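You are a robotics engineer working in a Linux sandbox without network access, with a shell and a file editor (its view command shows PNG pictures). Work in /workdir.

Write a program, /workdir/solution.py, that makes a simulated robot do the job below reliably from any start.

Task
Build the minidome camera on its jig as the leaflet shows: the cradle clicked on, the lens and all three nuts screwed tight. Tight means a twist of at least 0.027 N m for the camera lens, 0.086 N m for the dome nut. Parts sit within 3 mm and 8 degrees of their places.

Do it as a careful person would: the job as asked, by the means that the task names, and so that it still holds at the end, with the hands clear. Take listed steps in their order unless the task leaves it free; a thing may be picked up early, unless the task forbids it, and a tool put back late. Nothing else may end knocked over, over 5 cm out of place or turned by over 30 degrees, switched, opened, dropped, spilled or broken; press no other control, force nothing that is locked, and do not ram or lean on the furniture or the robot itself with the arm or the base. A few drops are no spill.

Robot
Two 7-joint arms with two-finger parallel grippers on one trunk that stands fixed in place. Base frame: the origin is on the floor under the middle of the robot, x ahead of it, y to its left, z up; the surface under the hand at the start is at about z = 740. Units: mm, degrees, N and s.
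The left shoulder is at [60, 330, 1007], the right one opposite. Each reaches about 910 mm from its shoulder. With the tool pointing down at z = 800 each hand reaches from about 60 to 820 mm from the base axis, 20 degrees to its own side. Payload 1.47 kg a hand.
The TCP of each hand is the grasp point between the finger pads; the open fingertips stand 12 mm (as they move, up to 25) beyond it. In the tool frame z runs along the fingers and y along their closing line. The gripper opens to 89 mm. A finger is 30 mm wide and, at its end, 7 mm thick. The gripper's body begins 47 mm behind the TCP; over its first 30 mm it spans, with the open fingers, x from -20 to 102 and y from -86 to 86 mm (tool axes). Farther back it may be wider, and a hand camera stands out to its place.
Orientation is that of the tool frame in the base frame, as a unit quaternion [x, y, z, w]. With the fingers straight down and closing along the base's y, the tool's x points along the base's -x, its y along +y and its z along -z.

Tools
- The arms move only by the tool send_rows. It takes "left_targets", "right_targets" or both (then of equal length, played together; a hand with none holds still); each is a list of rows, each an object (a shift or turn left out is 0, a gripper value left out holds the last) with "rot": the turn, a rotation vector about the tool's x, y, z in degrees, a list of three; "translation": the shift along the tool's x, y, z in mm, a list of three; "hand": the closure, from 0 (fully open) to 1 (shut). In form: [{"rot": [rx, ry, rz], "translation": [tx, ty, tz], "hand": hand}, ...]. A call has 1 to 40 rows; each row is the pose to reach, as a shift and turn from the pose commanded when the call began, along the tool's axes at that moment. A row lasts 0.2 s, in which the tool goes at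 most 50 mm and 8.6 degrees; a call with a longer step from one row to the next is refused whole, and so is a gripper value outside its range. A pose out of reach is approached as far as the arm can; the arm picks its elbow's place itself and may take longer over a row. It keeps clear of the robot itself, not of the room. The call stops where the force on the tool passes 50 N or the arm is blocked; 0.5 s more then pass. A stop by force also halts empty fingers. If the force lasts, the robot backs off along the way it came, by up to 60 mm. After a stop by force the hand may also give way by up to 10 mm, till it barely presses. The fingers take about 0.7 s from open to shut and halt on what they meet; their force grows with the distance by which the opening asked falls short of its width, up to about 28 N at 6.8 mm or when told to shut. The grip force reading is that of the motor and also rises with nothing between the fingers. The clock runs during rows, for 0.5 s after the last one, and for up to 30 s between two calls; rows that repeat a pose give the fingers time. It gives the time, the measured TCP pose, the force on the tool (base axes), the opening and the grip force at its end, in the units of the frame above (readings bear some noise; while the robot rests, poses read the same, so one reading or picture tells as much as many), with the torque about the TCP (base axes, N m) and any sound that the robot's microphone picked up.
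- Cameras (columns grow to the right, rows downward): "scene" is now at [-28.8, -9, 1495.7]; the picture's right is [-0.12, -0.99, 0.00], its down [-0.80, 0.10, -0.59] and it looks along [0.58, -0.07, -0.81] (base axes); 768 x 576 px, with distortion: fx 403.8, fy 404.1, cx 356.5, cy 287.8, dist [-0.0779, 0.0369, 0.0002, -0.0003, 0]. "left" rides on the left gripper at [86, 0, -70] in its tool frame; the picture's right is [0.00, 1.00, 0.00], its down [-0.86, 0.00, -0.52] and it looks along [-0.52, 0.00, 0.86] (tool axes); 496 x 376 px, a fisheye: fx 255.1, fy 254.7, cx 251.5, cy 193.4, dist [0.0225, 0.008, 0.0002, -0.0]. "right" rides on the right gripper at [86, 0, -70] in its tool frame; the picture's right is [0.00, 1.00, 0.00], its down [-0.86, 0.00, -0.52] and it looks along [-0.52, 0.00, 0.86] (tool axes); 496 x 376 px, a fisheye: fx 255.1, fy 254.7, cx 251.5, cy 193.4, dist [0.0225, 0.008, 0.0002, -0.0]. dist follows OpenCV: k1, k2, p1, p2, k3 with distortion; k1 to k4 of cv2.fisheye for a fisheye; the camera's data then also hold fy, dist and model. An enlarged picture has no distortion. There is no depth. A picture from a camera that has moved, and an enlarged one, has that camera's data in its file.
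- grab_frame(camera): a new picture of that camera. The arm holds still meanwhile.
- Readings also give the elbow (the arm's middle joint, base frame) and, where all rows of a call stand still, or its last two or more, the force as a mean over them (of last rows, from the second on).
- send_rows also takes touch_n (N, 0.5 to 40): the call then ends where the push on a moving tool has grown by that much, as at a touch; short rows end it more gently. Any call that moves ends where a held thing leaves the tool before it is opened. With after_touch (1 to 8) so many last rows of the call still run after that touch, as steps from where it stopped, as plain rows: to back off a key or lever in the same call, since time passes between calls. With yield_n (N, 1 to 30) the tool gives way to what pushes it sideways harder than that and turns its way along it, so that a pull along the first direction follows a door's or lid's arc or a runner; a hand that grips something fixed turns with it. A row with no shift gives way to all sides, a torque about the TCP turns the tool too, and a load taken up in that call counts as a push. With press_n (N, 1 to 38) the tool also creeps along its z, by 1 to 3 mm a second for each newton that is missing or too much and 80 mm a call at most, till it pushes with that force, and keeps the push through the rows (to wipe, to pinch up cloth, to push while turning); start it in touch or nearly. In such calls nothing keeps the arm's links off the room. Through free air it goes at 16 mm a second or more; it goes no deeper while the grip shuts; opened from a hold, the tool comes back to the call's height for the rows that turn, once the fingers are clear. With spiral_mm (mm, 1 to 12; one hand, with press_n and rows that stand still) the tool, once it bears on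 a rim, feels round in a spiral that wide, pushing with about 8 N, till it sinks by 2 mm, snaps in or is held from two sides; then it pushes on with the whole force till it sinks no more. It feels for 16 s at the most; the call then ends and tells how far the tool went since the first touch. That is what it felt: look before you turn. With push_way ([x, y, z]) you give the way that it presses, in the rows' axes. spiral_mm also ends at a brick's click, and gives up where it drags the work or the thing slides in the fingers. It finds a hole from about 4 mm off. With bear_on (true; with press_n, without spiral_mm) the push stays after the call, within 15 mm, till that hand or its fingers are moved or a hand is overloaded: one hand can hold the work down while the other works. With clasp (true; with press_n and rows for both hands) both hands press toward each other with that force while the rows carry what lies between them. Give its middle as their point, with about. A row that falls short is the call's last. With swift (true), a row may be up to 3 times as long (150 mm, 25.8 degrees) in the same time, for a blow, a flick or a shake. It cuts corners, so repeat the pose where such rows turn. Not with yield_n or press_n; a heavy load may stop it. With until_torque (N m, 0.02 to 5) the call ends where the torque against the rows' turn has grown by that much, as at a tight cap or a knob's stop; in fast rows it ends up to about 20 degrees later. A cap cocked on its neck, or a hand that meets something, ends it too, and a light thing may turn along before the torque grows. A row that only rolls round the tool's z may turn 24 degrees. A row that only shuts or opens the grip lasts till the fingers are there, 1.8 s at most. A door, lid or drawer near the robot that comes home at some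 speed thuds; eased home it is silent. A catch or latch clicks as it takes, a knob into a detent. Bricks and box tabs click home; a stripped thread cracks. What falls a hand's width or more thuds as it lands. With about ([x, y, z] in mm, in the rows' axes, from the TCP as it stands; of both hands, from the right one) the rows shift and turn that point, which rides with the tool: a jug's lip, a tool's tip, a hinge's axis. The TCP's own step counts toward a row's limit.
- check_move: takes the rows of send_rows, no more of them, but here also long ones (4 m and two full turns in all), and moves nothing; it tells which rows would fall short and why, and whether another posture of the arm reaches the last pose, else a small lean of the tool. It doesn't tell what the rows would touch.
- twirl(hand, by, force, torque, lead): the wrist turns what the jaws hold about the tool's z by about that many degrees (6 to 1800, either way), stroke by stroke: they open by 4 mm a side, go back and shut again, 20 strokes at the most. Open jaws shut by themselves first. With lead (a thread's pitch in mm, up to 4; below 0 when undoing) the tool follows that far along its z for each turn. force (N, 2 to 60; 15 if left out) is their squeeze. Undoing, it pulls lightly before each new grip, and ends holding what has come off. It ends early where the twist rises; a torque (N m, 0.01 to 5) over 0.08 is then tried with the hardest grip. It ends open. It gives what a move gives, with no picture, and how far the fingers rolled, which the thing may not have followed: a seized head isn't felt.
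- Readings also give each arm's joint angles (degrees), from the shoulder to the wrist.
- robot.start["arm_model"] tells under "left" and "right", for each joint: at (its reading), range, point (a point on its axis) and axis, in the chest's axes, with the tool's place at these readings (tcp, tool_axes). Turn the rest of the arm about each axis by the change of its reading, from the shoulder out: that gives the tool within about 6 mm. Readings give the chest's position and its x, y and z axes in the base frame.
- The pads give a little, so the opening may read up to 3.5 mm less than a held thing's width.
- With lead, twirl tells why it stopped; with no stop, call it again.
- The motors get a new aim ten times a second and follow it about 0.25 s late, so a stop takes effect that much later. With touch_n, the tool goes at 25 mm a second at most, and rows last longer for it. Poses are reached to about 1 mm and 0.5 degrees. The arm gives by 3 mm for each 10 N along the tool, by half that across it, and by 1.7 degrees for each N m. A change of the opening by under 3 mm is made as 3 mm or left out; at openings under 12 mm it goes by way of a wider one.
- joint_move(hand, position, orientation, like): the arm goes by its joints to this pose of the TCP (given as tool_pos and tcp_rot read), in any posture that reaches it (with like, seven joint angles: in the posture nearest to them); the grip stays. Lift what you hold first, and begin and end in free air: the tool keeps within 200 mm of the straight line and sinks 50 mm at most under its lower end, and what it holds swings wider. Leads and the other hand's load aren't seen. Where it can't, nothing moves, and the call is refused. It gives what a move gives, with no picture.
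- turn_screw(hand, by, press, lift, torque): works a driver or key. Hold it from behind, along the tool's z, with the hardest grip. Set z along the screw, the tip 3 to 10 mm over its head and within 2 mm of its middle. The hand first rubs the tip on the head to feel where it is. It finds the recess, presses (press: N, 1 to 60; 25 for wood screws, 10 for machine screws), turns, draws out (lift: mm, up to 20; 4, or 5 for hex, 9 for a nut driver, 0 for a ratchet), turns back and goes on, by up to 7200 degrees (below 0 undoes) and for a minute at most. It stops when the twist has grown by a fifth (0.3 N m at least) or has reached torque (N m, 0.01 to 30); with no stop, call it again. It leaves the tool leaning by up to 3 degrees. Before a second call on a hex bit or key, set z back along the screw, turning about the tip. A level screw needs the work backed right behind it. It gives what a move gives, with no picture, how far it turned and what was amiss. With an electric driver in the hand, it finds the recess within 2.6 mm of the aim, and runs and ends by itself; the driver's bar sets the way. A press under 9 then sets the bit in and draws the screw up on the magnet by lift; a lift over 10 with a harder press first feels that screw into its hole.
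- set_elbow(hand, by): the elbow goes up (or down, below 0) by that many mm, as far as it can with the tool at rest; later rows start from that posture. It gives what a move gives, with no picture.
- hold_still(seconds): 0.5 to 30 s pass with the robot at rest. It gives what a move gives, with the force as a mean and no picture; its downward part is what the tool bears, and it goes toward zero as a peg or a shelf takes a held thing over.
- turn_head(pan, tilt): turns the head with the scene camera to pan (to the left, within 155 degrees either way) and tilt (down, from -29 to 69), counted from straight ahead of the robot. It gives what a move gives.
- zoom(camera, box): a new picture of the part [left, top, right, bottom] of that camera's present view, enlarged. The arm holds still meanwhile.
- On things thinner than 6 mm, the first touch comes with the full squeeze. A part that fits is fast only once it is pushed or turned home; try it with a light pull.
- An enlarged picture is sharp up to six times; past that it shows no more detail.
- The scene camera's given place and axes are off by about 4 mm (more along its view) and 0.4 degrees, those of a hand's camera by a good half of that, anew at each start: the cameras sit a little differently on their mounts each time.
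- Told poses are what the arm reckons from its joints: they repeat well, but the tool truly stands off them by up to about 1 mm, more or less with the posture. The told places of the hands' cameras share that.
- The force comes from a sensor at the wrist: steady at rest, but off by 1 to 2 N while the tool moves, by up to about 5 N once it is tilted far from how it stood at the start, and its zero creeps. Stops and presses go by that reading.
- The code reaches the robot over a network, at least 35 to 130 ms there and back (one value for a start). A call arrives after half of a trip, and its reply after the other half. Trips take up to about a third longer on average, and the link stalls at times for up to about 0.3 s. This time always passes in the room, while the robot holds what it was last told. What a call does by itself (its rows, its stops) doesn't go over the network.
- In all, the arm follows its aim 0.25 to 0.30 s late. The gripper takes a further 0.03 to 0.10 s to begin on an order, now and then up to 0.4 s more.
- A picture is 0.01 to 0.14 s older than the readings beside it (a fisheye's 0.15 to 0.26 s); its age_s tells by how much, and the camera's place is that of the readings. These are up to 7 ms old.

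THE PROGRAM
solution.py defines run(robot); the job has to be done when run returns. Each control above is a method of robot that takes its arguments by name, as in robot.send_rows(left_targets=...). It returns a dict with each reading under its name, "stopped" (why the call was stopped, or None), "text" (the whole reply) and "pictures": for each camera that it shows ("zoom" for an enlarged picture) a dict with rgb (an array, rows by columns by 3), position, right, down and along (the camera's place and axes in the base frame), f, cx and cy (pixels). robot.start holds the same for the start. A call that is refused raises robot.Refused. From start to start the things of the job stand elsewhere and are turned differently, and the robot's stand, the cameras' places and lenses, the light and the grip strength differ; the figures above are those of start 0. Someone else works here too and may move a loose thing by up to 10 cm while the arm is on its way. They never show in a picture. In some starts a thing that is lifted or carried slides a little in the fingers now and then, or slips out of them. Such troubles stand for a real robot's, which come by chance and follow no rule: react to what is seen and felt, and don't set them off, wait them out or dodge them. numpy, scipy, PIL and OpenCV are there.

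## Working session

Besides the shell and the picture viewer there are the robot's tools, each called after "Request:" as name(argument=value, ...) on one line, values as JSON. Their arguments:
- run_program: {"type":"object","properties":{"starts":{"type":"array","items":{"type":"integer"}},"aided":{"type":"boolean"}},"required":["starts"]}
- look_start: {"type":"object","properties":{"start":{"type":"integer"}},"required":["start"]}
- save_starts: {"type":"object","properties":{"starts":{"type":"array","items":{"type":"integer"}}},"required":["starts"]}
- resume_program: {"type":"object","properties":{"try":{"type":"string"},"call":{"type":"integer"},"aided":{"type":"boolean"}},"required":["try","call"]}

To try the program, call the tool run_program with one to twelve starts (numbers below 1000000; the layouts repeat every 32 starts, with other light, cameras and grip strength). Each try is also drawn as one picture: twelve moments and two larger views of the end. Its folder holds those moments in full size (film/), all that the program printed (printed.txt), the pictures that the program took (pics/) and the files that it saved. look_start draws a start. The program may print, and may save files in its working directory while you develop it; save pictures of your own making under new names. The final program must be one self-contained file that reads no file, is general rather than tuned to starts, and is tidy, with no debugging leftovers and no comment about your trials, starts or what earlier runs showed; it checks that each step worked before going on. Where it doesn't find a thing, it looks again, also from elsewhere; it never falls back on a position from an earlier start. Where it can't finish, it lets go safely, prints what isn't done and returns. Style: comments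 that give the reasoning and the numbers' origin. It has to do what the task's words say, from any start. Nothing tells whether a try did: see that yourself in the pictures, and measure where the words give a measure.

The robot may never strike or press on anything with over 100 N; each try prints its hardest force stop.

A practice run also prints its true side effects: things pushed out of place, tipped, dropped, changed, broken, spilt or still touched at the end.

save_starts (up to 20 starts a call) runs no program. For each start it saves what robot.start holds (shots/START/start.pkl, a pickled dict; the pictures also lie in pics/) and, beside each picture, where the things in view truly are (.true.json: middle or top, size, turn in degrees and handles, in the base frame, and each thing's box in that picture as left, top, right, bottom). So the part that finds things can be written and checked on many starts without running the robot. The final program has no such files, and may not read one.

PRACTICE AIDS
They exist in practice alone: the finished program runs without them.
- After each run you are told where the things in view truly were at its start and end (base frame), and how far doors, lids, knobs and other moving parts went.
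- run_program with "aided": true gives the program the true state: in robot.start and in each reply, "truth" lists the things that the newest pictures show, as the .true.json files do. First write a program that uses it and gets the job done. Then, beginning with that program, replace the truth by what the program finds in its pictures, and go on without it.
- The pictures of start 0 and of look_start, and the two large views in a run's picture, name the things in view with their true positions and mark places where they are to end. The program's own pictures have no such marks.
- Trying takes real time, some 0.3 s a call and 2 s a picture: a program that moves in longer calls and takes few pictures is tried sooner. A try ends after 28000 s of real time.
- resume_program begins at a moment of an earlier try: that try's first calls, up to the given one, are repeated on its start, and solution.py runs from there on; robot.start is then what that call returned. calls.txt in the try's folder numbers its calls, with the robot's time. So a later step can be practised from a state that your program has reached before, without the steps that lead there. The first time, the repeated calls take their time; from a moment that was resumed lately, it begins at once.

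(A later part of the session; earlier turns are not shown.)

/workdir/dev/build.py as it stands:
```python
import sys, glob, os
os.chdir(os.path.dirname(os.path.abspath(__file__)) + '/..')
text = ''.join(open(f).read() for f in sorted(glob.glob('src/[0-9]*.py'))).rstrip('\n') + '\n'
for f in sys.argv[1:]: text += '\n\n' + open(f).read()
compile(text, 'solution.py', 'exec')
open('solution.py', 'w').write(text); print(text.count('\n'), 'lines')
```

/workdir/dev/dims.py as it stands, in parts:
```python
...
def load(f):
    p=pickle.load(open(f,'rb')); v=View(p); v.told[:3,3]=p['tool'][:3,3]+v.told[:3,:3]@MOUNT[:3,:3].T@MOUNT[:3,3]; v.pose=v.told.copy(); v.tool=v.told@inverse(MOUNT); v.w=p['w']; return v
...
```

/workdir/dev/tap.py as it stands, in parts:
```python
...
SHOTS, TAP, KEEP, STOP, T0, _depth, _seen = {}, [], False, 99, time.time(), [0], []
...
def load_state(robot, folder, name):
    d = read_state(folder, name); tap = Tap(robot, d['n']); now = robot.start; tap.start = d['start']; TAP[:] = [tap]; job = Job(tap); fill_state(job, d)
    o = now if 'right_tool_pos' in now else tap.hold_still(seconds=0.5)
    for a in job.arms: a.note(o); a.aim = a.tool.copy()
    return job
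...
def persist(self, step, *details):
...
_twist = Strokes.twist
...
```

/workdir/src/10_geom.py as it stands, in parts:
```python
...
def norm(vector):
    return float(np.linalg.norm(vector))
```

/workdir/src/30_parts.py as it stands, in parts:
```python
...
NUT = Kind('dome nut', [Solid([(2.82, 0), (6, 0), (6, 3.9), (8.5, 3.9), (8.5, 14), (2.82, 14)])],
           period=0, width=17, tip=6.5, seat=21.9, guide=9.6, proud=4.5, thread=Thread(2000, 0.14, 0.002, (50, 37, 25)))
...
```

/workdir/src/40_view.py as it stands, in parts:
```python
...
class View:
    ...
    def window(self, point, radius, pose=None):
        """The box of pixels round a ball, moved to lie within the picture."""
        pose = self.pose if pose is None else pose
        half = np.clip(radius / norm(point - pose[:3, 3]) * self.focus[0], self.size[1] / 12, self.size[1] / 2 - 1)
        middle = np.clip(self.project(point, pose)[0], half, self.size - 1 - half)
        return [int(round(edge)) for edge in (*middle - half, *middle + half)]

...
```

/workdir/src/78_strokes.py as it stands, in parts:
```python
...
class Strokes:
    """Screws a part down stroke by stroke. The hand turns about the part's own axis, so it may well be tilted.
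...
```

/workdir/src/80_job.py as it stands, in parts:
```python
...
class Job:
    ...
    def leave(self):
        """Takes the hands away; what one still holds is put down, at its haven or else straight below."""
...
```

Request:
run_program(starts=[14,5])

```text
start 14: the program ran to its end; ended at 1103 s after 674 calls; force stops 0; side effects: none; picture: runs/038_start14/film.png
truly, at the start (base frame, mm): dome base middle [506.0, -128.0, 756.0], turned -32.0 degrees; blue sealing ring middle [798.0, 101.0, 754.0], turned -90.0 degrees; camera board middle [695.0, 259.0, 746.0], turned 92.0 degrees; sensor block middle [452.0, 100.0, 750.0], turned 121.0 degrees; infrared ring middle [642.0, -326.0, 744.0], turned 173.0 degrees; lens hood middle [622.0, -243.0, 745.0], turned 145.0 degrees; dome cover middle [772.0, -221.0, 768.0], turned 30.0 degrees; sensor cradle middle [501.0, 161.0, 749.0], turned 63.0 degrees; camera lens middle [649.0, 138.0, 749.0], turned -24.0 degrees; dome nut middle [511.0, -317.0, 747.0], turned -81.0 degrees; dome nut middle [483.0, -382.0, 747.0], turned 40.0 degrees; dome nut middle [709.0, -340.0, 747.0], turned -114.0 degrees
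truly, at the end (base frame, mm): dome base middle [700.0, -89.0, 768.0], turned -91.0 degrees; blue sealing ring middle [698.0, -88.0, 766.0], turned -72.0 degrees; camera board middle [698.0, -88.0, 770.0], turned -92.0 degrees; sensor block middle [697.0, -88.0, 788.0], turned 88.0 degrees; infrared ring middle [697.0, -87.0, 797.0], turned -178.0 degrees; lens hood middle [697.0, -87.0, 807.0], turned 163.0 degrees; dome cover middle [693.0, -79.0, 795.0], turned 29.0 degrees; sensor cradle middle [698.0, -88.0, 776.0], turned -2.0 degrees; camera lens middle [697.0, -88.0, 803.0], turned 18.0 degrees; dome nut middle [671.0, -135.0, 781.0], turned -95.0 degrees; dome nut middle [752.0, -89.0, 781.0], turned 11.0 degrees; dome nut middle [672.0, -42.0, 781.0], turned 117.0 degrees
160 w16.8/28 
        twist 0.160 at -13
        twist 0.160 at -13
  654  1076s r 1 rows hand 0.74  -> [668.6, -139.8, 805.1] F[-0.8, 0.7, 0.5] Tz0.010 w22.9/0 
        twist 0.006 at -13
  655  1076s r 2 rows hand 0.74 {'swift': True} -> [667.5, -139.7, 805.4] F[-1.0, 0.4, 0.3] Tz0.020 w22.9/0 
  656  1078s r 3 rows  -> [667.9, -139.1, 829.2] F[-0.9, 0.7, 0.4] Tz0.020 w22.9/0 
      see 657 nut set ok [ 669.93 -136.28  774.2 ] moved [-0.06 -0.31  0.    0.  ] | L 0.85 z-0.1 F 0.86 z-0.1 l0.3 | 0.2s
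  658  1080s r 1 rows  -> [668.2, -139.2, 863.1] F[-0.9, 0.6, 0.4] Tz0.010 w22.9/0 
   TURNED 37
== screw nut True after call 658 t 1080 real 1297
   stance right tilt 8 swing 37 yaw 180 [20. 59. -1. 45. -2. 69. 21.]
  659  1083s r joint_move  dq 1 -> [756.2, -90.2, 876.7] F[-0.9, 0.8, 0.4] Tz0.010 w22.9/0 
  660  1084s r 4 rows hand 0.74  -> [755.8, -89.9, 830.6] F[-1.0, 0.9, 0.4] Tz0.000 w22.9/0 
      see 661 nut set ok [750.73 -89.29 774.2 ] moved [-0.84  0.13  0.    0.  ] | L 0.88 z+0.4 F 0.88 z+0.1 l0.4 | 0.2s
  662  1087s r 8 rows {'touch_n': 6} -> [755.5, -89.5, 806.2] F[-0.9, 0.9, 0.2] Tz0.000 w22.9/0 
  663  1088s r 3 rows hand 0.74 {'swift': True} -> [754.2, -86.6, 806.1] F[-1.1, 0.9, 0.1] Tz-0.010 w22.9/0 
        twist -0.004 at -37
  664  1089s r 1 rows hand 1.00  -> [754.4, -86.6, 806.6] F[-0.6, 1.0, 0.3] Tz-0.040 w16.8/28 
  665  1090s r 2 rows hand 1.00  -> [754.9, -87.0, 806.8] F[0.1, 0.3, 0.2] Tz0.130 w16.8/28 
        twist 0.131 at -33
  666  1091s r 2 rows hand 1.00  -> [755.2, -87.2, 806.8] F[0.8, -0.5, 0.3] Tz0.100 w16.8/27 
        twist 0.096 at -29
  667  1092s r 4 rows hand 1.00  -> [755.2, -88.6, 806.6] F[-0.3, 0.6, 0.4] Tz0.140 w16.4/27 
        twist 0.143 at -9
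        twist 0.143 at -9
  668  1093s r 1 rows hand 0.74  -> [755.2, -88.6, 806.6] F[-1.0, 1.0, 0.5] Tz-0.020 w22.5/0 
        twist -0.015 at -9
  669  1095s r 2 rows hand 0.74 {'swift': True} -> [755.2, -89.5, 806.2] F[-0.9, 0.9, 0.4] Tz0.010 w22.5/0 
  670  1096s r 3 rows  -> [755.7, -89.9, 830.5] F[-0.9, 0.8, 0.4] Tz0.010 w22.5/0 
      see 671 nut set ok [751.69 -89.4  774.2 ] moved [ 0.95 -0.11  0.    0.  ] | L 0.88 z-0.5 F 0.87 z-0.8 l0.5 | 0.2s
  672  1098s r 1 rows  -> [755.6, -89.5, 863.4] F[-0.9, 0.8, 0.5] Tz0.010 w22.5/0 
   TURNED 28
  673  1100s r 1 rows hand 0.68  -> [755.6, -89.6, 864.3] F[-0.9, 0.8, 0.5] Tz0.000 w28.3/0 
  674  1102s r joint_move  dq 1 -> [349.4, -305.3, 1179.5] F[-0.8, 0.9, 0.2] Tz0.030 w28.3/0 
The camera is built.
END t 1102 real 1317

start 5: the program ran to its end; ended at 990 s after 606 calls; force stops 0; side effects: none; picture: runs/038_start5/film.png
truly, at the start (base frame, mm): dome base middle [503.0, 317.0, 756.0], turned -5.0 degrees; blue sealing ring middle [748.0, 101.0, 754.0], turned -90.0 degrees; camera board middle [665.0, -66.0, 758.0], turned -120.0 degrees; sensor block middle [379.0, 78.0, 750.0], turned -92.0 degrees; infrared ring middle [677.0, -370.0, 744.0], turned 120.0 degrees; lens hood middle [456.0, -346.0, 745.0], turned 19.0 degrees; dome cover middle [689.0, -269.0, 768.0], turned -88.0 degrees; sensor cradle middle [622.0, 160.0, 749.0], turned 160.0 degrees; camera lens middle [427.0, -297.0, 749.0], turned -110.0 degrees; dome nut middle [593.0, -443.0, 747.0], turned 131.0 degrees; dome nut middle [769.0, -81.0, 747.0], turned -152.0 degrees; dome nut middle [804.0, -173.0, 747.0], turned -64.0 degrees; yellow network plug middle [661.0, 376.0, 746.0], turned -90.0 degrees
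truly, at the end (base frame, mm): dome base middle [650.0, -89.0, 768.0], turned -90.0 degrees; blue sealing ring middle [647.0, -90.0, 766.0], turned -90.0 degrees; camera board middle [647.0, -89.0, 770.0], turned -91.0 degrees; sensor block middle [647.0, -89.0, 788.0], turned 179.0 degrees; infrared ring middle [647.0, -89.0, 797.0], turned 151.0 degrees; lens hood middle [646.0, -89.0, 807.0], turned 47.0 degrees; dome cover middle [658.0, -88.0, 795.0], turned -90.0 degrees; sensor cradle middle [647.0, -89.0, 776.0], turned 89.0 degrees; camera lens middle [647.0, -89.0, 803.0], turned -96.0 degrees; dome nut middle [702.0, -89.0, 781.0], turned -45.0 degrees; dome nut middle [620.0, -135.0, 781.0], turned -176.0 degrees; dome nut middle [621.0, -42.0, 781.0], turned -45.0 degrees
 twist 0.004 at -50
  586   966s r 1 rows hand 1.00  -> [617.1, -40.9, 805.7] F[-0.2, -1.8, -0.2] Tz0.000 w16.4/28 
  587   967s r 2 rows hand 1.00  -> [617.0, -40.5, 805.7] F[-0.1, -0.3, -0.8] Tz0.160 w16.4/28 
        twist 0.161 at -46
        twist 0.161 at -46
  588   968s r 1 rows hand 0.74  -> [617.0, -40.5, 805.7] F[0.1, -1.2, -0.4] Tz0.000 w22.3/0 
        twist 0.005 at -46
  589   969s r 3 rows hand 0.74 {'swift': True} -> [619.4, -37.7, 806.0] F[0.8, -1.2, -0.7] Tz-0.010 w22.3/0 
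  590   971s r 3 rows  -> [619.8, -37.9, 829.5] F[0.3, -1.2, -0.7] Tz0.000 w22.3/0 
      see 591 nut set ok [621.36 -41.48 774.2 ] moved [ 0.22 -0.06  0.    0.  ] | L 0.83 z-0.0 F 0.82 z-0.0 l0.1 | 0.2s
  592   972s r 1 rows  -> [618.5, -37.7, 865.1] F[0.2, -1.7, -0.8] Tz-0.010 w22.3/0 
   TURNED 4
== screw nut True after call 592 t 972 real 1131
   stance right tilt 0 swing 50 yaw -120 [ 19.  28.  -0.  95.   0.  57. -41.]
  593   975s r joint_move  dq 1 -> [618.3, -138.6, 875.7] F[-0.3, -1.3, -0.5] Tz-0.010 w22.3/0 
  594   976s r 4 rows hand 0.74  -> [618.0, -139.5, 829.6] F[-0.1, -1.1, -0.4] Tz0.000 w22.3/0 
      see 595 nut set ok [ 620.17 -135.43  774.2 ] moved [-0.04  0.18  0.    0.  ] | L 0.81 z-0.3 F 0.82 z-0.3 l0.2 | 0.2s
  596   979s r 8 rows {'touch_n': 6} -> [618.5, -138.9, 805.3] F[0.3, -1.0, -0.2] Tz0.000 w22.3/0 
  597   980s r 3 rows hand 0.74 {'swift': True} -> [621.5, -138.8, 805.4] F[0.4, -0.7, -0.1] Tz0.010 w22.3/0 
        twist 0.010 at -50
  598   981s r 1 rows hand 1.00  -> [621.6, -139.3, 806.1] F[0.1, -1.2, -0.5] Tz0.020 w16.4/28 
  599   982s r 2 rows hand 1.00  -> [621.3, -138.9, 806.1] F[-0.3, -0.9, -0.4] Tz0.220 w16.7/28 
        twist 0.218 at -46
        twist 0.218 at -46
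  600   983s r 1 rows hand 0.74  -> [621.4, -138.9, 806.1] F[-0.1, -0.6, -0.4] Tz-0.010 w22.3/0 
        twist -0.011 at -46
  601   984s r 3 rows hand 0.74 {'swift': True} -> [617.9, -139.1, 805.5] F[-0.1, -1.3, -0.2] Tz0.000 w22.3/0 
  602   986s r 3 rows  -> [618.1, -138.4, 829.7] F[-0.1, -0.9, -0.2] Tz-0.010 w22.9/0 
      see 603 nut set ok [ 620.18 -135.44  774.2 ] moved [ 0.01 -0.    0.    0.  ] | L 0.82 z+0.1 F 0.83 z+0.1 l0.3 | 0.2s
  604   987s r 1 rows  -> [618.0, -139.0, 864.6] F[-0.3, -1.3, -0.2] Tz-0.010 w22.3/0 
   TURNED 4
  605   988s r 1 rows hand 0.68  -> [618.3, -139.0, 865.5] F[0.1, -1.2, -0.2] Tz-0.010 w28.8/0 
  606   990s r joint_move  dq 1 -> [350.3, -305.2, 1180.3] F[0.2, -0.9, -0.8] Tz0.000 w28.8/0 
The camera is built.
END t 990 real 1149
```

View /workdir/runs/038_start14/film.png

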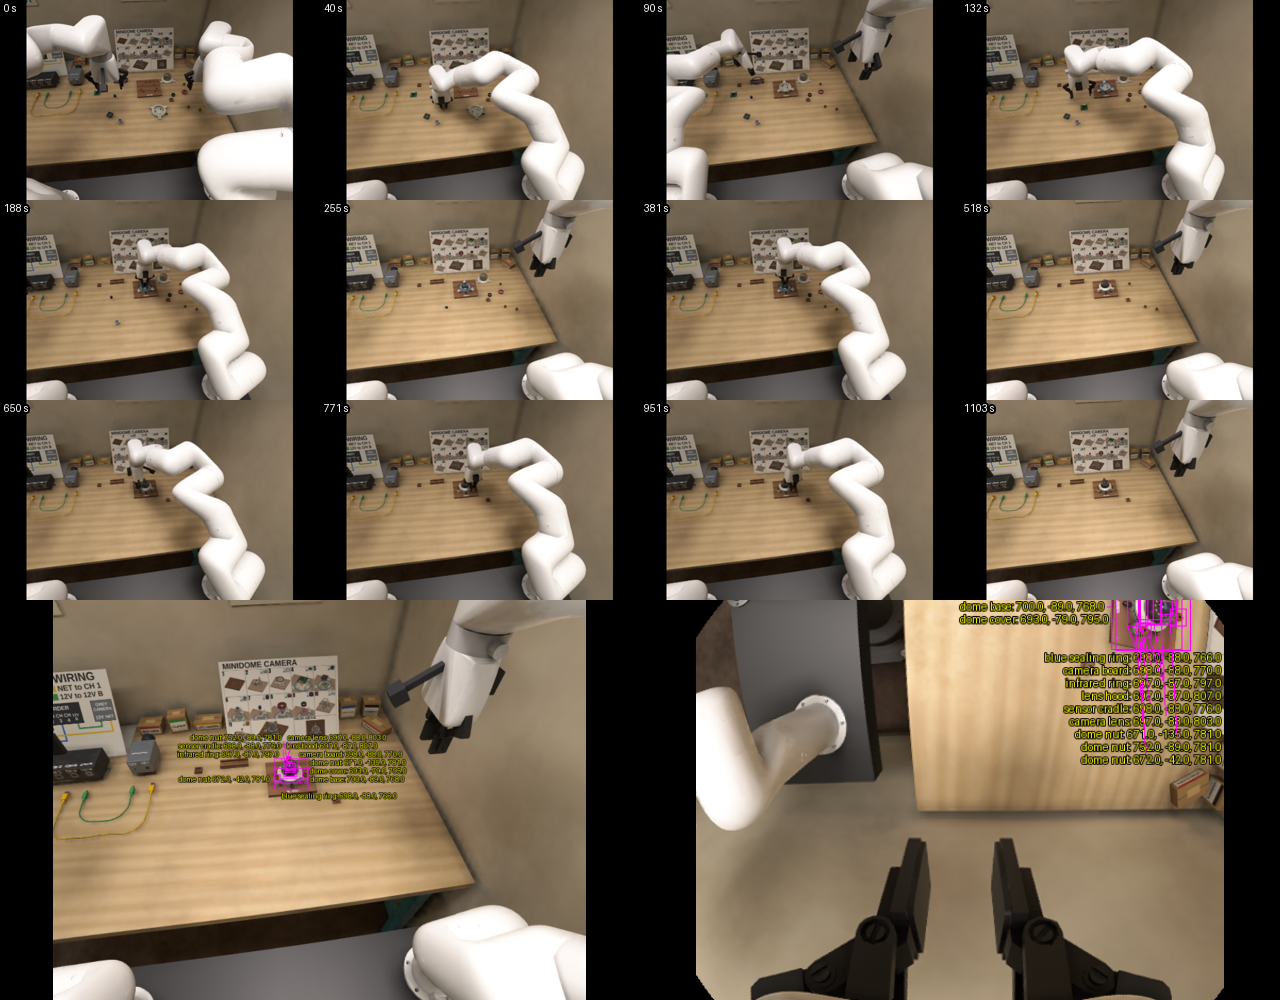

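```bash
cd /workdir; cat dev/log.py; python3 dev/log.py 038_start14 -s | cut -c1-200 | head -120; grep -E "Trouble|TURNED" runs/038_start5/printed.txt
```

```text
"""log.py run[_start] [-a] -> concise log"""
import sys, glob, re
for f in sorted(glob.glob('/workdir/runs/%s*/printed.txt' % sys.argv[1])):
    print('#####', f.split('/')[-2])
    for l in open(f):
        l = l.rstrip()
        call = re.match(r' +\d+ +\d+s [lr] ', l)
        if '-a' in sys.argv: print(l[:190])
        elif '-s' in sys.argv:
            if re.search('Trouble|CRASH|END|Not done|built|ASKEW|MISSING|TURNED|left the tool|lenient|Stopped|Error', l) or (call and 'stopped' in l and 'TOUCH' not in l): print(l[:190])
        elif not call and 'twist' not in l or call and ('heard' in l or 'stopped' in l and 'TOUCH' not in l): print(l[:170])
##### 038_start14
  152   233s l 9 rows  -> [560.9, 59.6, 780.9] F[-0.3, -0.1, -0.2] Tz0.000 w0.0/22 stopped in row 9 (left hand): the held thing left the tool; the commanded pose is now the measured one
Trouble: stopped in row 9 (left hand): the held thing left the tool; the commanded pose is now the measured one
      see 168 lens loose ok ASKEW 89.8 [556.94  53.61 747.92] moved [ 4.08  6.77  7.92 -0.  ] | L 0.32 z-1.1 F 0.33 z-2.2 l0.7 S 0.36 z-3.8 l1.5 S 0.43 z+0.7 l23.3 S 0.69 z+8.1 l89.8 S 0.42 
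      see 172 lens loose ok ASKEW 90.0 [558.55  53.63 747.99] moved [ 1.62  0.02  0.07 -0.09] | L 0.72 z+0.8 F 0.71 z+0.9 l0.3 S 0.43 z-5.8 l88.6 S 0.47 z-14.2 l100.3 S 0.70 z+0.9 l0.3 S 0.4
      see 174 lens loose ok ASKEW 90.3 [558.54  53.79 748.06] moved [-0.01  0.16  0.07 -0.02] | L 0.74 z+0.5 F 0.71 z+0.5 l0.2 S 0.25 z-7.5 l89.8 S 0.30 z-5.0 l66.6 S 0.73 z+0.5 l0.2 S 0.35 
   TURNED 237
  354   512s r 14 rows  -> [732.4, -197.4, 796.9] F[-0.2, 0.7, 0.7] Tz-0.010 w0.0/21 stopped in row 7 (right hand): the held thing left the tool; the commanded pose is now the measured one
Trouble: stopped in row 7 (right hand): the held thing left the tool; the commanded pose is now the measured one
   TURNED 0
   TURNED 0
   TURNED 0
   TURNED 323
   TURNED 308
   TURNED 400
   TURNED 74
   TURNED 200
   TURNED 4
   TURNED 74
   TURNED 100
   TURNED 37
   TURNED 28
The camera is built.
END t 1102 real 1317
Trouble: stopped in row 3 (right hand): the held thing left the tool; the commanded pose is now the measured one
Trouble: stopped in row 11 (right hand): the held thing left the tool; the commanded pose is now the measured one
   TURNED 224
   TURNED 0
   TURNED 0
   TURNED 0
   TURNED 300
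   TURNED 183
   TURNED 200
   TURNED 26
   TURNED 204
   TURNED 104
   TURNED 67
   TURNED 4
   TURNED 4
```

```bash
cd /workdir; for s in 14 5; do echo "#### $s"; grep -E "== screw|twist|TURNED" runs/038_start$s/printed.txt | awk '/== screw/{printf "\n%s %s %s: ", $3,$4,$7} /twist/{printf "%s@%s ", $2,$4} /TURNED/{printf " => %s", $2}' | sed 's/0\.\([0-9][0-9][0-9]\)/.\1/g'; echo; done
```

```text
#### 14

lens True 218: .010@-60 .010@-56 .010@-52 .020@-47 .000@-43 .020@-38 .020@-34 .010@-30 .020@-25 .010@-21 .020@-17 .000@-13 .010@-8 .020@-4 .020@0 .020@4 .030@8 .020@12 .020@16 .020@20 .020@24 .020@28 .020@32 .010@36 .010@41 .020@45 .010@49 .020@54 .020@58 .010@60 .010@60 .010@60 .010@-60 .020@-56 .010@-52 .010@-47 .030@-43 .010@-39 .010@-34 .010@-30 .020@-25 .020@-21 .020@-17 .010@-13 .020@-9 .010@-5 .020@-0 .020@4 .020@8 .020@12 .000@16 .020@21 .010@25 .020@29 .040@33 .040@37 .050@41 .060@45 .060@49 .100@53 .160@57 .160@57 .020@57  => 237
nut False 385:  => 0
nut False 417:  => 0
nut False 448:  => 0
nut True 461: .014@-37 -.001@-33 .022@37 .022@37 .000@37 .013@-37 -.010@-33 -.003@37 -.003@37 .019@37 -.006@-37 .009@-33 .017@29 .021@37 .021@37 .018@37 .003@-37 .019@-33 .047@29 .079@37 .079@37 .019@37 -.006@-37 .088@-33 .142@-10 .142@-10 -.007@-10  => 323
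nut True 496: .019@-50 .031@-46 -.004@18 .051@50 .051@50 .024@50 .030@-50 .089@-46 .108@-5 .031@26 .135@50 .135@50 .024@50 .009@-50 .119@-46 .037@-31 .147@25 .148@29 .131@33 .098@43 .068@50 .068@50 .013@50 .011@-50 .145@-46 .159@-42 .159@-42 .010@-42  => 308
nut True 532: .019@-50 .032@-46 -.005@18 .024@50 .024@50 .018@50 .007@-50 .042@-46 .083@7 .032@39 .102@50 .102@50 .018@50 .027@-50 .114@-46 -.018@-20 .109@50 .109@50 .008@50 .007@-50 .136@-46 .071@-41 -.014@-2 .145@50 .145@50 .018@50  => 400
nut True 566: -.007@-37 .129@-33 .086@-29 .099@-6 .066@11 .172@37 .172@37 .020@37  => 74
nut True 582: .010@-50 .106@-46 .119@-24 -.036@-9 .147@50 .147@50 .026@50 .009@-50 .066@-46 -.025@-5 .164@50 .164@50 .016@50  => 200
nut True 603: .007@-50 .159@-46 .159@-46 .018@-46  => 4
nut True 615: -.004@-37 .103@-33 -.016@-17 .149@37 .149@37 .020@37  => 74
nut True 629: .009@-50 .075@-46 .072@-9 .001@29 .154@50 .154@50 .024@50  => 100
nut True 644: .018@-50 .106@-46 .144@-20 .160@-13 .160@-13 .006@-13  => 37
nut True 658: -.004@-37 .131@-33 .096@-29 .143@-9 .143@-9 -.015@-9  => 28
#### 5

lens True 224: .000@-60 .010@-56 .010@-52 .010@-48 .000@-44 .000@-39 .010@-35 .010@-31 .000@-27 .010@-22 .010@-18 .010@-14 .010@-10 .010@-6 .010@-2 .010@2 .010@6 .010@10 .020@14 .000@18 .010@22 .010@26 .010@30 .010@34 .010@38 .010@42 .020@46 .010@50 .000@54 .000@59 .020@60 .020@60 .020@60 -.010@-60 .000@-56 .010@-52 .000@-48 .000@-44 .010@-40 .010@-36 .010@-32 .010@-28 .010@-24 .000@-20 .010@-16 .010@-12 .000@-8 .010@-4 .010@0 .010@4 .010@8 .000@12 .020@16 .010@20 .010@24 .030@28 .040@32 .040@36 .060@40 .090@44 .090@44 .000@44  => 224
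nut False 363:  => 0
nut False 394:  => 0
nut False 425:  => 0
nut True 438: .007@-50 -.006@-46 -.013@31 -.022@50 -.022@50 -.002@50 -.002@-50 .017@-46 -.002@15 .025@50 .025@50 .006@50 -.001@-50 .055@-46 .074@-4 .083@29 .115@50 .115@50 -.013@50  => 300
nut True 465: .003@-50 .009@-46 .009@21 .043@50 .043@50 -.012@50 -.009@-50 .041@-46 .086@-1 .127@22 .117@26 .154@33 .154@33 -.011@33  => 183
nut True 487: -.008@-50 .005@-46 .012@17 .034@50 .034@50 -.005@50 -.011@-50 .020@-46 .034@9 .131@50 .131@50 -.006@50  => 200
nut True 507: -.013@-50 .082@-46 .164@-24 .164@-24 -.013@-24  => 26
nut True 520: .003@-50 .023@-46 .008@14 -.013@50 -.013@50 -.001@50 -.007@-50 .123@-46 .092@-41 .013@-20 .044@40 .017@50 .017@50 -.002@50 -.006@-50 .174@-46 .174@-46 .003@-46  => 204
nut True 546: -.001@-50 .098@-46 .102@-25 .013@-7 -.027@50 -.027@50 .004@50 -.021@-50 .148@-46 .148@-46 .000@-46  => 104
nut True 565: -.002@-50 .124@-46 .032@-39 .134@13 .165@17 .165@17 -.003@17  => 67
nut True 580: .004@-50 .161@-46 .161@-46 .005@-46  => 4
nut True 592: .010@-50 .218@-46 .218@-46 -.011@-46  => 4
```

```bash
cd /workdir; python3 - <<'E'
import json,glob
f=sorted(glob.glob('shots/0/pics/*scene*.true.json'))[0]
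d=json.load(open(f))
for t in (d if isinstance(d,list) else d.get('things',d)): print(json.dumps(t)[:400])
E
ls pics | head -50; ls runs/038_start5 | grep -v '^[ov][0-9]' | head -40
```

```text
{"name": "dome base", "centre": [450.0, -53.0, 756.0], "size": [112.0, 122.0, 31.0], "yaw": 93.0, "tilt": 0, "foot_top_z": [740.0, 771.0], "box": [320, 286, 370, 335]}
{"name": "blue sealing ring", "centre": [748.0, 151.0, 754.0], "size": [82.0, 82.0, 4.0], "yaw": -90.0, "tilt": 0, "foot_top_z": [752.0, 756.0]}
{"name": "camera board", "centre": [607.0, 177.0, 746.0], "size": [42.0, 42.0, 12.0], "yaw": -30.0, "tilt": 0, "foot_top_z": [740.0, 752.0], "box": [234, 256, 258, 274]}
{"name": "sensor block", "centre": [340.0, 188.0, 750.0], "size": [24.0, 24.0, 20.0], "yaw": 99.0, "tilt": 0, "foot_top_z": [740.0, 760.0], "box": [228, 358, 242, 374]}
{"name": "infrared ring", "centre": [361.0, -315.0, 744.0], "size": [40.0, 40.0, 8.0], "yaw": -104.0, "tilt": 0, "foot_top_z": [740.0, 748.0], "box": [463, 323, 483, 341]}
{"name": "lens hood", "centre": [840.0, -314.0, 745.0], "size": [25.0, 25.0, 11.0], "yaw": -23.0, "tilt": 0, "foot_top_z": [740.0, 751.0]}
{"name": "dome cover", "centre": [746.0, -187.0, 768.0], "size": [111.0, 105.0, 56.0], "yaw": -73.0, "tilt": 0, "foot_top_z": [740.0, 795.0], "box": [371, 196, 411, 229]}
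{"name": "sensor cradle", "centre": [541.0, 70.0, 749.0], "size": [30.0, 30.0, 19.0], "yaw": 94.0, "tilt": 0, "foot_top_z": [740.0, 759.0], "box": [283, 272, 297, 288]}
{"name": "camera lens", "centre": [558.0, -299.0, 749.0], "size": [16.0, 16.0, 18.0], "yaw": 53.0, "tilt": 0, "foot_top_z": [740.0, 758.0], "box": [440, 256, 447, 265]}
{"name": "dome nut", "centre": [711.0, -382.0, 747.0], "size": [17.0, 16.0, 14.0], "yaw": -92.0, "tilt": 0, "foot_top_z": [740.0, 754.0], "box": [456, 210, 463, 218]}
{"name": "dome nut", "centre": [666.0, -344.0, 747.0], "size": [17.0, 16.0, 14.0], "yaw": -66.0, "tilt": 0, "foot_top_z": [740.0, 754.0], "box": [446, 223, 454, 231]}
{"name": "dome nut", "centre": [577.0, -159.0, 747.0], "size": [17.0, 16.0, 14.0], "yaw": 57.0, "tilt": 0, "foot_top_z": [740.0, 754.0], "box": [382, 256, 390, 264]}
a.png
b.png
c.png
d_base1.png
d_base2.png
d_block1.png
d_block2.png
d_board1.png
d_board2.png
d_cover1.png
d_cover2.png
d_cradle1.png
d_cradle2.png
d_hood1.png
d_hood2.png
d_ir1.png
d_ir2.png
d_jig1.png
d_jig2.png
d_lens1.png
d_lens2.png
d_nut1.png
d_nut2.png
m0.png
m1.png
m2.png
m3.png
calls.txt
film
film.png
map016.jpg
map069.jpg
map190.jpg
pics
printed.txt
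solution.py
state_0_base.pkl
state_10_nut.pkl
state_11_nut.pkl
state_1_ring.pkl
state_2_board.pkl
state_3_cradle.pkl
state_4_block.pkl
state_5_lens.pkl
state_6_ir.pkl
state_7_hood.pkl
state_8_cover.pkl
state_9_nut.pkl
```

```bash
cd /workdir; ls -la pics | awk '{print $5,$9}' | tail -30; ls runs | head -30; ls runs/001*/pics | head -40; grep -n "== mount nut" runs/038_start5/printed.txt
```

```text
 
4096 .
4096 ..
782968 a.png
1352829 b.png
1855622 c.png
344068 d_base1.png
347579 d_base2.png
302913 d_block1.png
307952 d_block2.png
287877 d_board1.png
268767 d_board2.png
357962 d_cover1.png
358712 d_cover2.png
326372 d_cradle1.png
332366 d_cradle2.png
288232 d_hood1.png
286275 d_hood2.png
304361 d_ir1.png
302387 d_ir2.png
337488 d_jig1.png
351988 d_jig2.png
283772 d_lens1.png
284266 d_lens2.png
300414 d_nut1.png
299675 d_nut2.png
2574745 m0.png
2328043 m1.png
2397895 m2.png
2433359 m3.png
002_start0
003_start0
004_start0
005_start0
005_start13
005_start2
005_start7
006_start0
006_start10
006_start12
006_start13
006_start14
006_start33
006_start35
006_start38
006_start4
006_start43
006_start5
006_start8
007_start2
007_start9
008_start9
009_start2
009_start9
010_start9
011_start9
012_start14
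012_start15
013_start14
013_start15
438:== mount nut after call 345 t 481 real 443
476:== mount nut after call 376 t 576 real 562
514:== mount nut after call 407 t 674 real 713ls: cannot access 'runs/001*/pics': No such file or directory
```

```bash
cd /workdir; ls runs/002_start0 runs/002_start0/pics runs/003_start0/pics | head -80; cat runs/002_start0/calls.txt | head -30
```

```text
runs/002_start0:
calls.txt
film
film.png
hand.pkl
hand.png
head.pkl
head.png
hz0.pkl
hz0.png
hz1.pkl
hz1.png
jig.pkl
jig.png
leaf.pkl
leaf.png
pics
printed.txt
solution.py

runs/002_start0/pics:
000_left.json
000_left.png
000_right.json
000_right.png
000_scene.json
000_scene.png
004_scene.json
004_scene.png
006_zoom.json
006_zoom.png
007_zoom.json
007_zoom.png
009_right.json
009_right.png
011_zoom.json
011_zoom.png
012_zoom.json
012_zoom.png

runs/003_start0/pics:
000_left.json
000_left.png
000_right.json
000_right.png
000_scene.json
000_scene.png
003_zoom.json
003_zoom.png
005_zoom.json
005_zoom.png
007_zoom.json
007_zoom.png
008_zoom.json
008_zoom.png
010_zoom.json
010_zoom.png
011_zoom.json
011_zoom.png
014_zoom.json
014_zoom.png
015_zoom.json
015_zoom.png
017_zoom.json
017_zoom.png
018_zoom.json
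018_zoom.png
020_zoom.json
020_zoom.png
021_zoom.json
021_zoom.png
024_zoom.json
024_zoom.png
025_zoom.json
025_zoom.png
027_zoom.json
027_zoom.png
028_zoom.json
028_zoom.png
030_zoom.json
1 1.8 s send_rows
2 3.5 s send_rows
3 4.9 s turn_head
4 5.0 s grab_frame
5 6.4 s turn_head
6 6.5 s zoom
7 6.7 s zoom
8 9.9 s send_rows
9 10.1 s grab_frame
10 10.2 s zoom
11 10.3 s zoom
```

View /workdir/runs/002_start0/leaf.png

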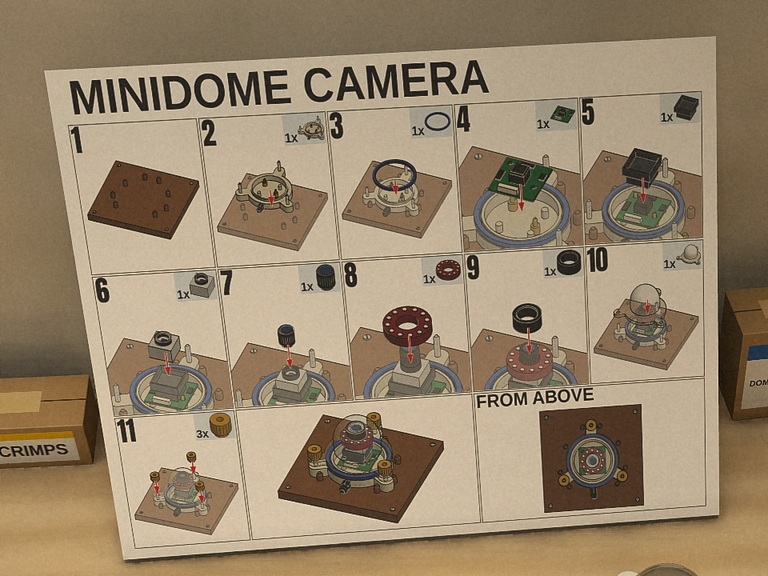

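```bash
cd /workdir; cat dev/mos.py | head -20; ls runs/005_start0 | head -70; ls runs/003_start0/*.png
```

```text
import sys, cv2, numpy as np
# usage: mos.py out cols [rot] files...
out, cols = sys.argv[1], int(sys.argv[2]); fs = sys.argv[3:]
rot = False; size = None
while fs[0] in ('rot',) or fs[0].startswith('s='):
    if fs[0] == 'rot': rot = True
    else: size = int(fs[0][2:])
    fs = fs[1:]
ims = []
for f in fs:
    im = cv2.imread(f)
    if rot: im = im[::-1, ::-1].copy()
    if size: k = size / max(im.shape[:2]); im = cv2.resize(im, None, fx=k, fy=k, interpolation=cv2.INTER_AREA if k < 1 else cv2.INTER_CUBIC)
    cv2.putText(im, f.split('/')[-1][:-4], (3, 14), 0, .5, (0, 255, 255), 1)
    ims.append(im)
H = max(i.shape[0] for i in ims); W = max(i.shape[1] for i in ims)
M = np.zeros((H * ((len(ims) + cols - 1) // cols), W * cols, 3), np.uint8)
for k, im in enumerate(ims): M[k // cols * H:k // cols * H + im.shape[0], k % cols * W:k % cols * W + im.shape[1]] = im
cv2.imwrite(out, M)
base_0.pkl
base_1.pkl
base_2.pkl
base_3.pkl
base_4.pkl
base_5.pkl
base_6.pkl
calls.txt
cradle_0.pkl
cradle_1.pkl
cradle_2.pkl
cradle_3.pkl
cradle_4.pkl
cradle_5.pkl
film
film.png
fing_right_1_0.pkl
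fing_right_1_45.pkl
fing_right_1_80.pkl
fing_right_3_60.pkl
jig_0.pkl
jig_1.pkl
jig_2.pkl
jig_3.pkl
jig_4.pkl
jig_5.pkl
nut_0.pkl
nut_1.pkl
nut_2.pkl
nut_3.pkl
nut_4.pkl
nut_5.pkl
nut_6.pkl
pics
printed.txt
scene.pkl
side_0.pkl
side_50.pkl
side_75.pkl
solution.py
runs/003_start0/base0.png
runs/003_start0/base1.png
runs/003_start0/block0.png
runs/003_start0/block1.png
runs/003_start0/board0.png
runs/003_start0/board1.png
runs/003_start0/cover0.png
runs/003_start0/cover1.png
runs/003_start0/cradle0.png
runs/003_start0/cradle1.png
runs/003_start0/film.png
runs/003_start0/hood0.png
runs/003_start0/hood1.png
runs/003_start0/ir0.png
runs/003_start0/ir1.png
runs/003_start0/jig0.png
runs/003_start0/jig1.png
runs/003_start0/leaf0_0.png
runs/003_start0/leaf0_1.png
runs/003_start0/leaf1_0.png
runs/003_start0/leaf1_1.png
runs/003_start0/leaf2_0.png
runs/003_start0/leaf2_1.png
runs/003_start0/leaf3_0.png
runs/003_start0/leaf3_1.png
runs/003_start0/leaf4_0.png
runs/003_start0/leaf4_1.png
runs/003_start0/leaf5_0.png
runs/003_start0/leaf5_1.png
runs/003_start0/leaf6_0.png
runs/003_start0/leaf6_1.png
runs/003_start0/leaf7_0.png
runs/003_start0/leaf7_1.png
runs/003_start0/leaf8_0.png
runs/003_start0/leaf8_1.png
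runs/003_start0/lens0.png
runs/003_start0/lens1.png
runs/003_start0/nut0.png
runs/003_start0/nut1.png
runs/003_start0/ring0.png
runs/003_start0/ring1.png
runs/003_start0/stand0.png
runs/003_start0/stand1.png
runs/003_start0/stand20.png
runs/003_start0/stand21.png
```

```bash
cd /workdir/runs/003_start0; python3 ../../dev/mos.py ../../pics/a.png 4 rot s=400 block0.png block1.png cradle0.png cradle1.png ir0.png ir1.png cover0.png cover1.png nut0.png hood0.png lens0.png ring0.png; python3 ../../dev/mos.py ../../pics/b.png 4 s=420 leaf2_0.png leaf2_1.png leaf3_0.png leaf3_1.png leaf4_0.png leaf5_0.png leaf6_0.png leaf6_1.png leaf7_0.png leaf7_1.png leaf8_0.png leaf8_1.png
```

```text
(no output)
```

View /workdir/pics/a.png

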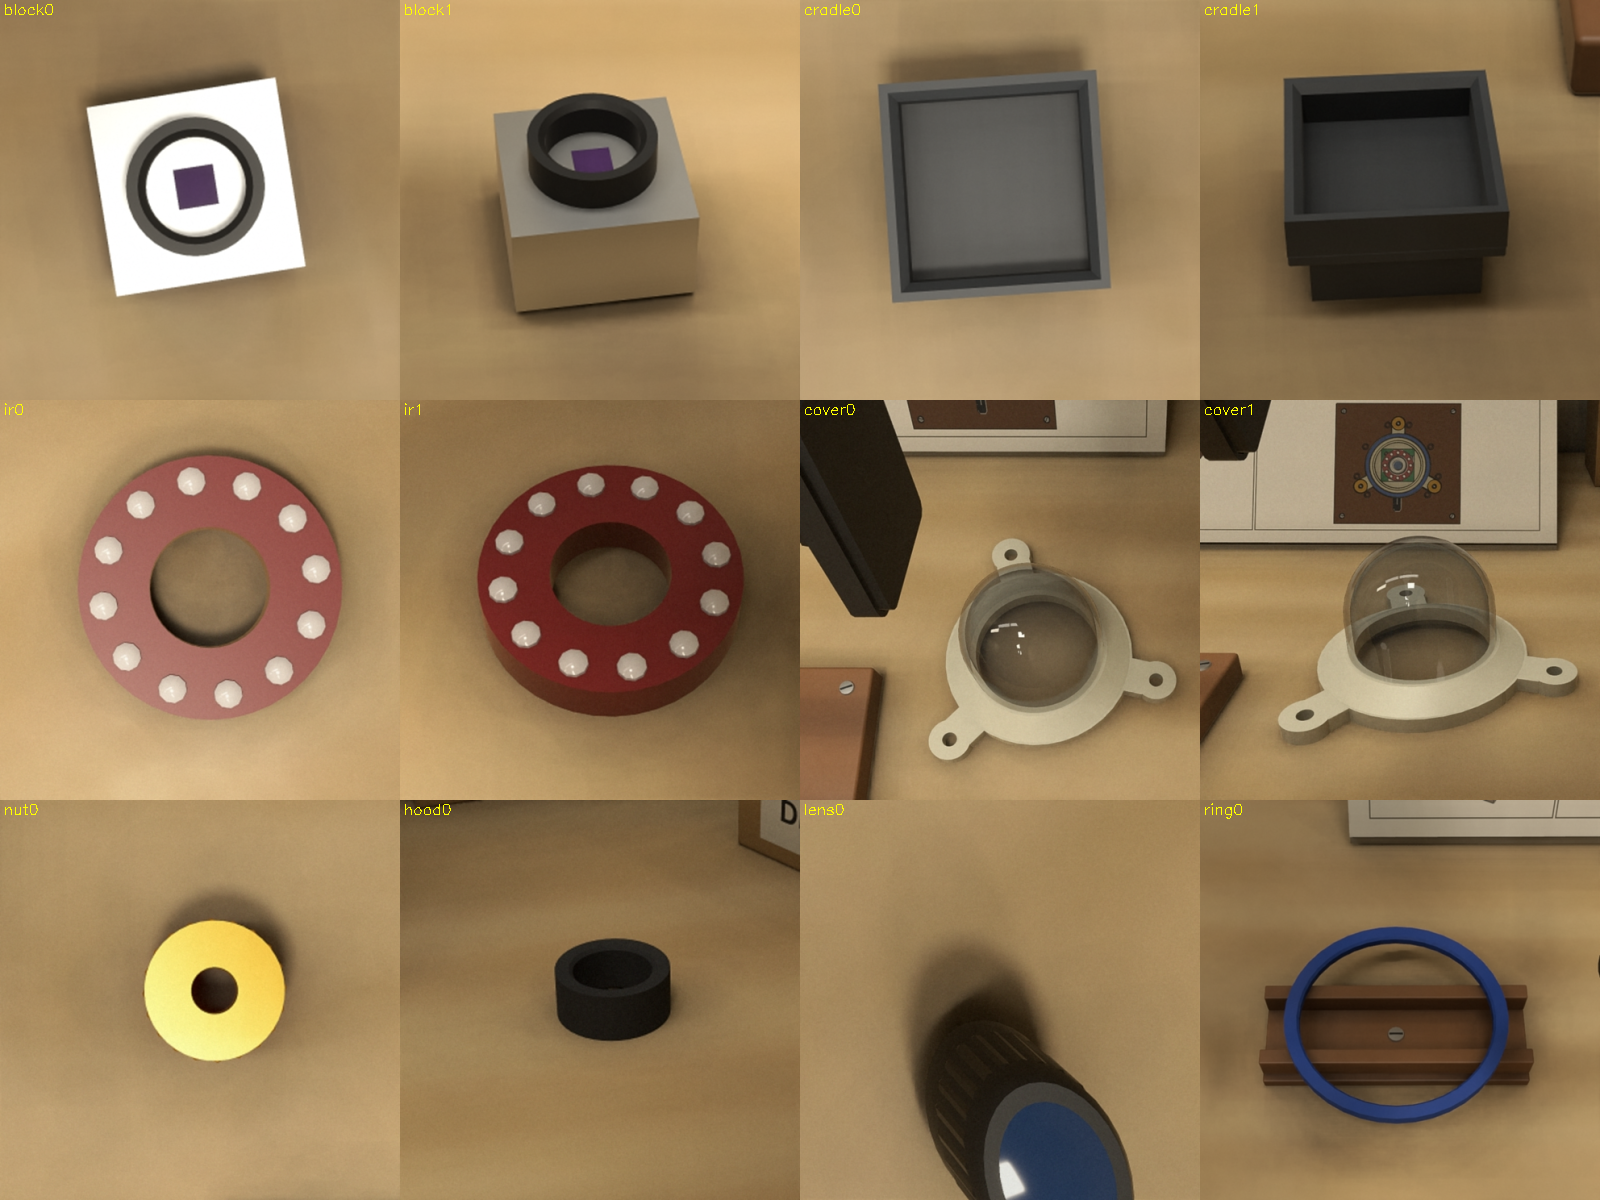

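View /workdir/pics/b.png

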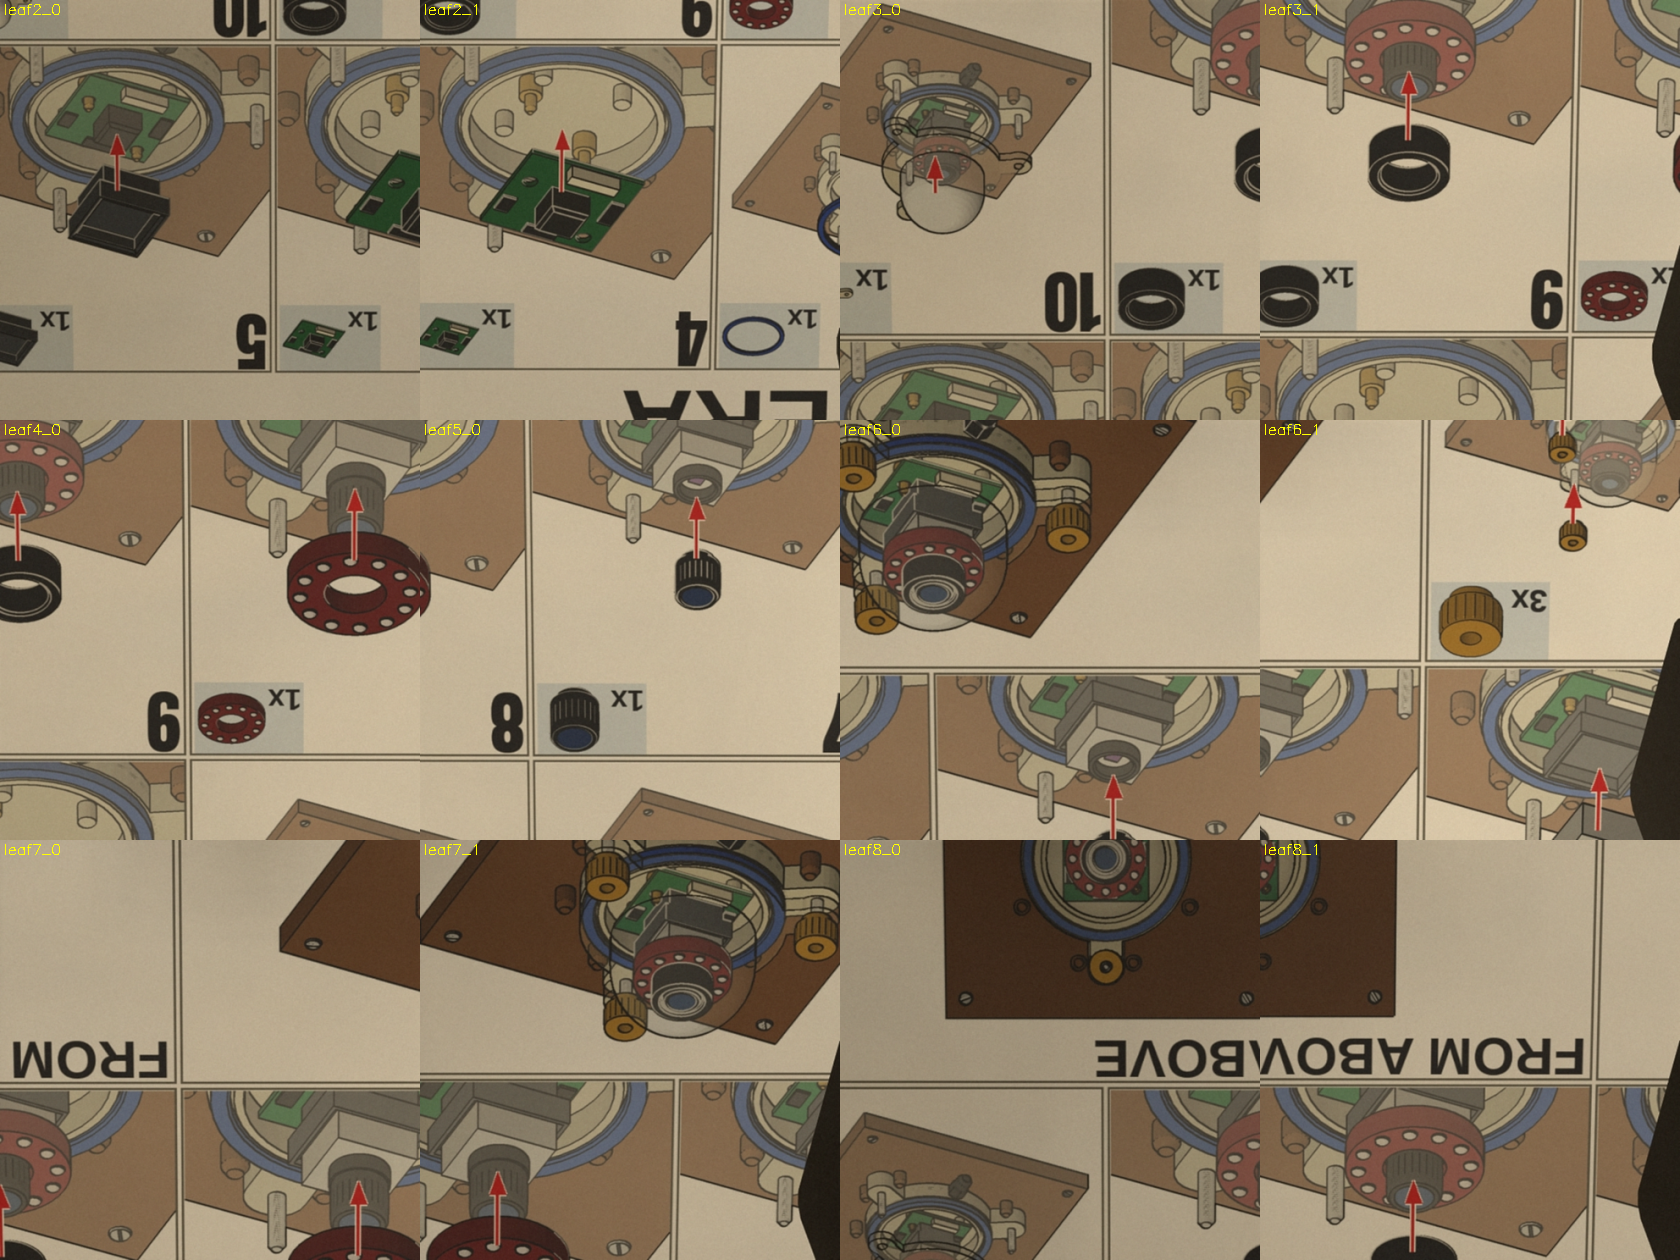

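```bash
cd /workdir; cat > /tmp/tail_nut.py <<'E'
def twist(self):
    t = _twist(self); arm = self.arm
    if self.kind is NUT:
        w = arm.lens.window(self.home[:3, 3] + [0, 0, 7], 40, arm.tool @ arm.mount)
        o = TAP[0].real.zoom(camera=arm.side, box=w)
        near = sorted([x for x in o['truth'] if 'nut' in x['name']], key=lambda x: norm(np.array(x['centre'][:2]) - self.home[:2, 3]))
        x = near[0] if near else {}
        print('        twist %.3f at %.0f w %.1f true %s %s %s' % (t, self.angle, arm.opening, x.get('yaw'), x.get('centre'), x.get('foot_top_z')))
    return t
Strokes.twist = twist
def run(robot):
    job = load_state(robot, '038_start5', '11_nut'); job.stale = False
    try:
        thing = job.persist(job.mount, NUT); job.persist(job.screw, thing, False)
        for nut in job.bench.built[-3:] * 3: job.persist(job.screw, nut, True)
    except Exception: print('CRASH', traceback.format_exc()[-900:])
    job.leave(); print('END')
E
python3 dev/build.py dev/tap.py /tmp/tail_nut.py
```

```text
2130 lines
```

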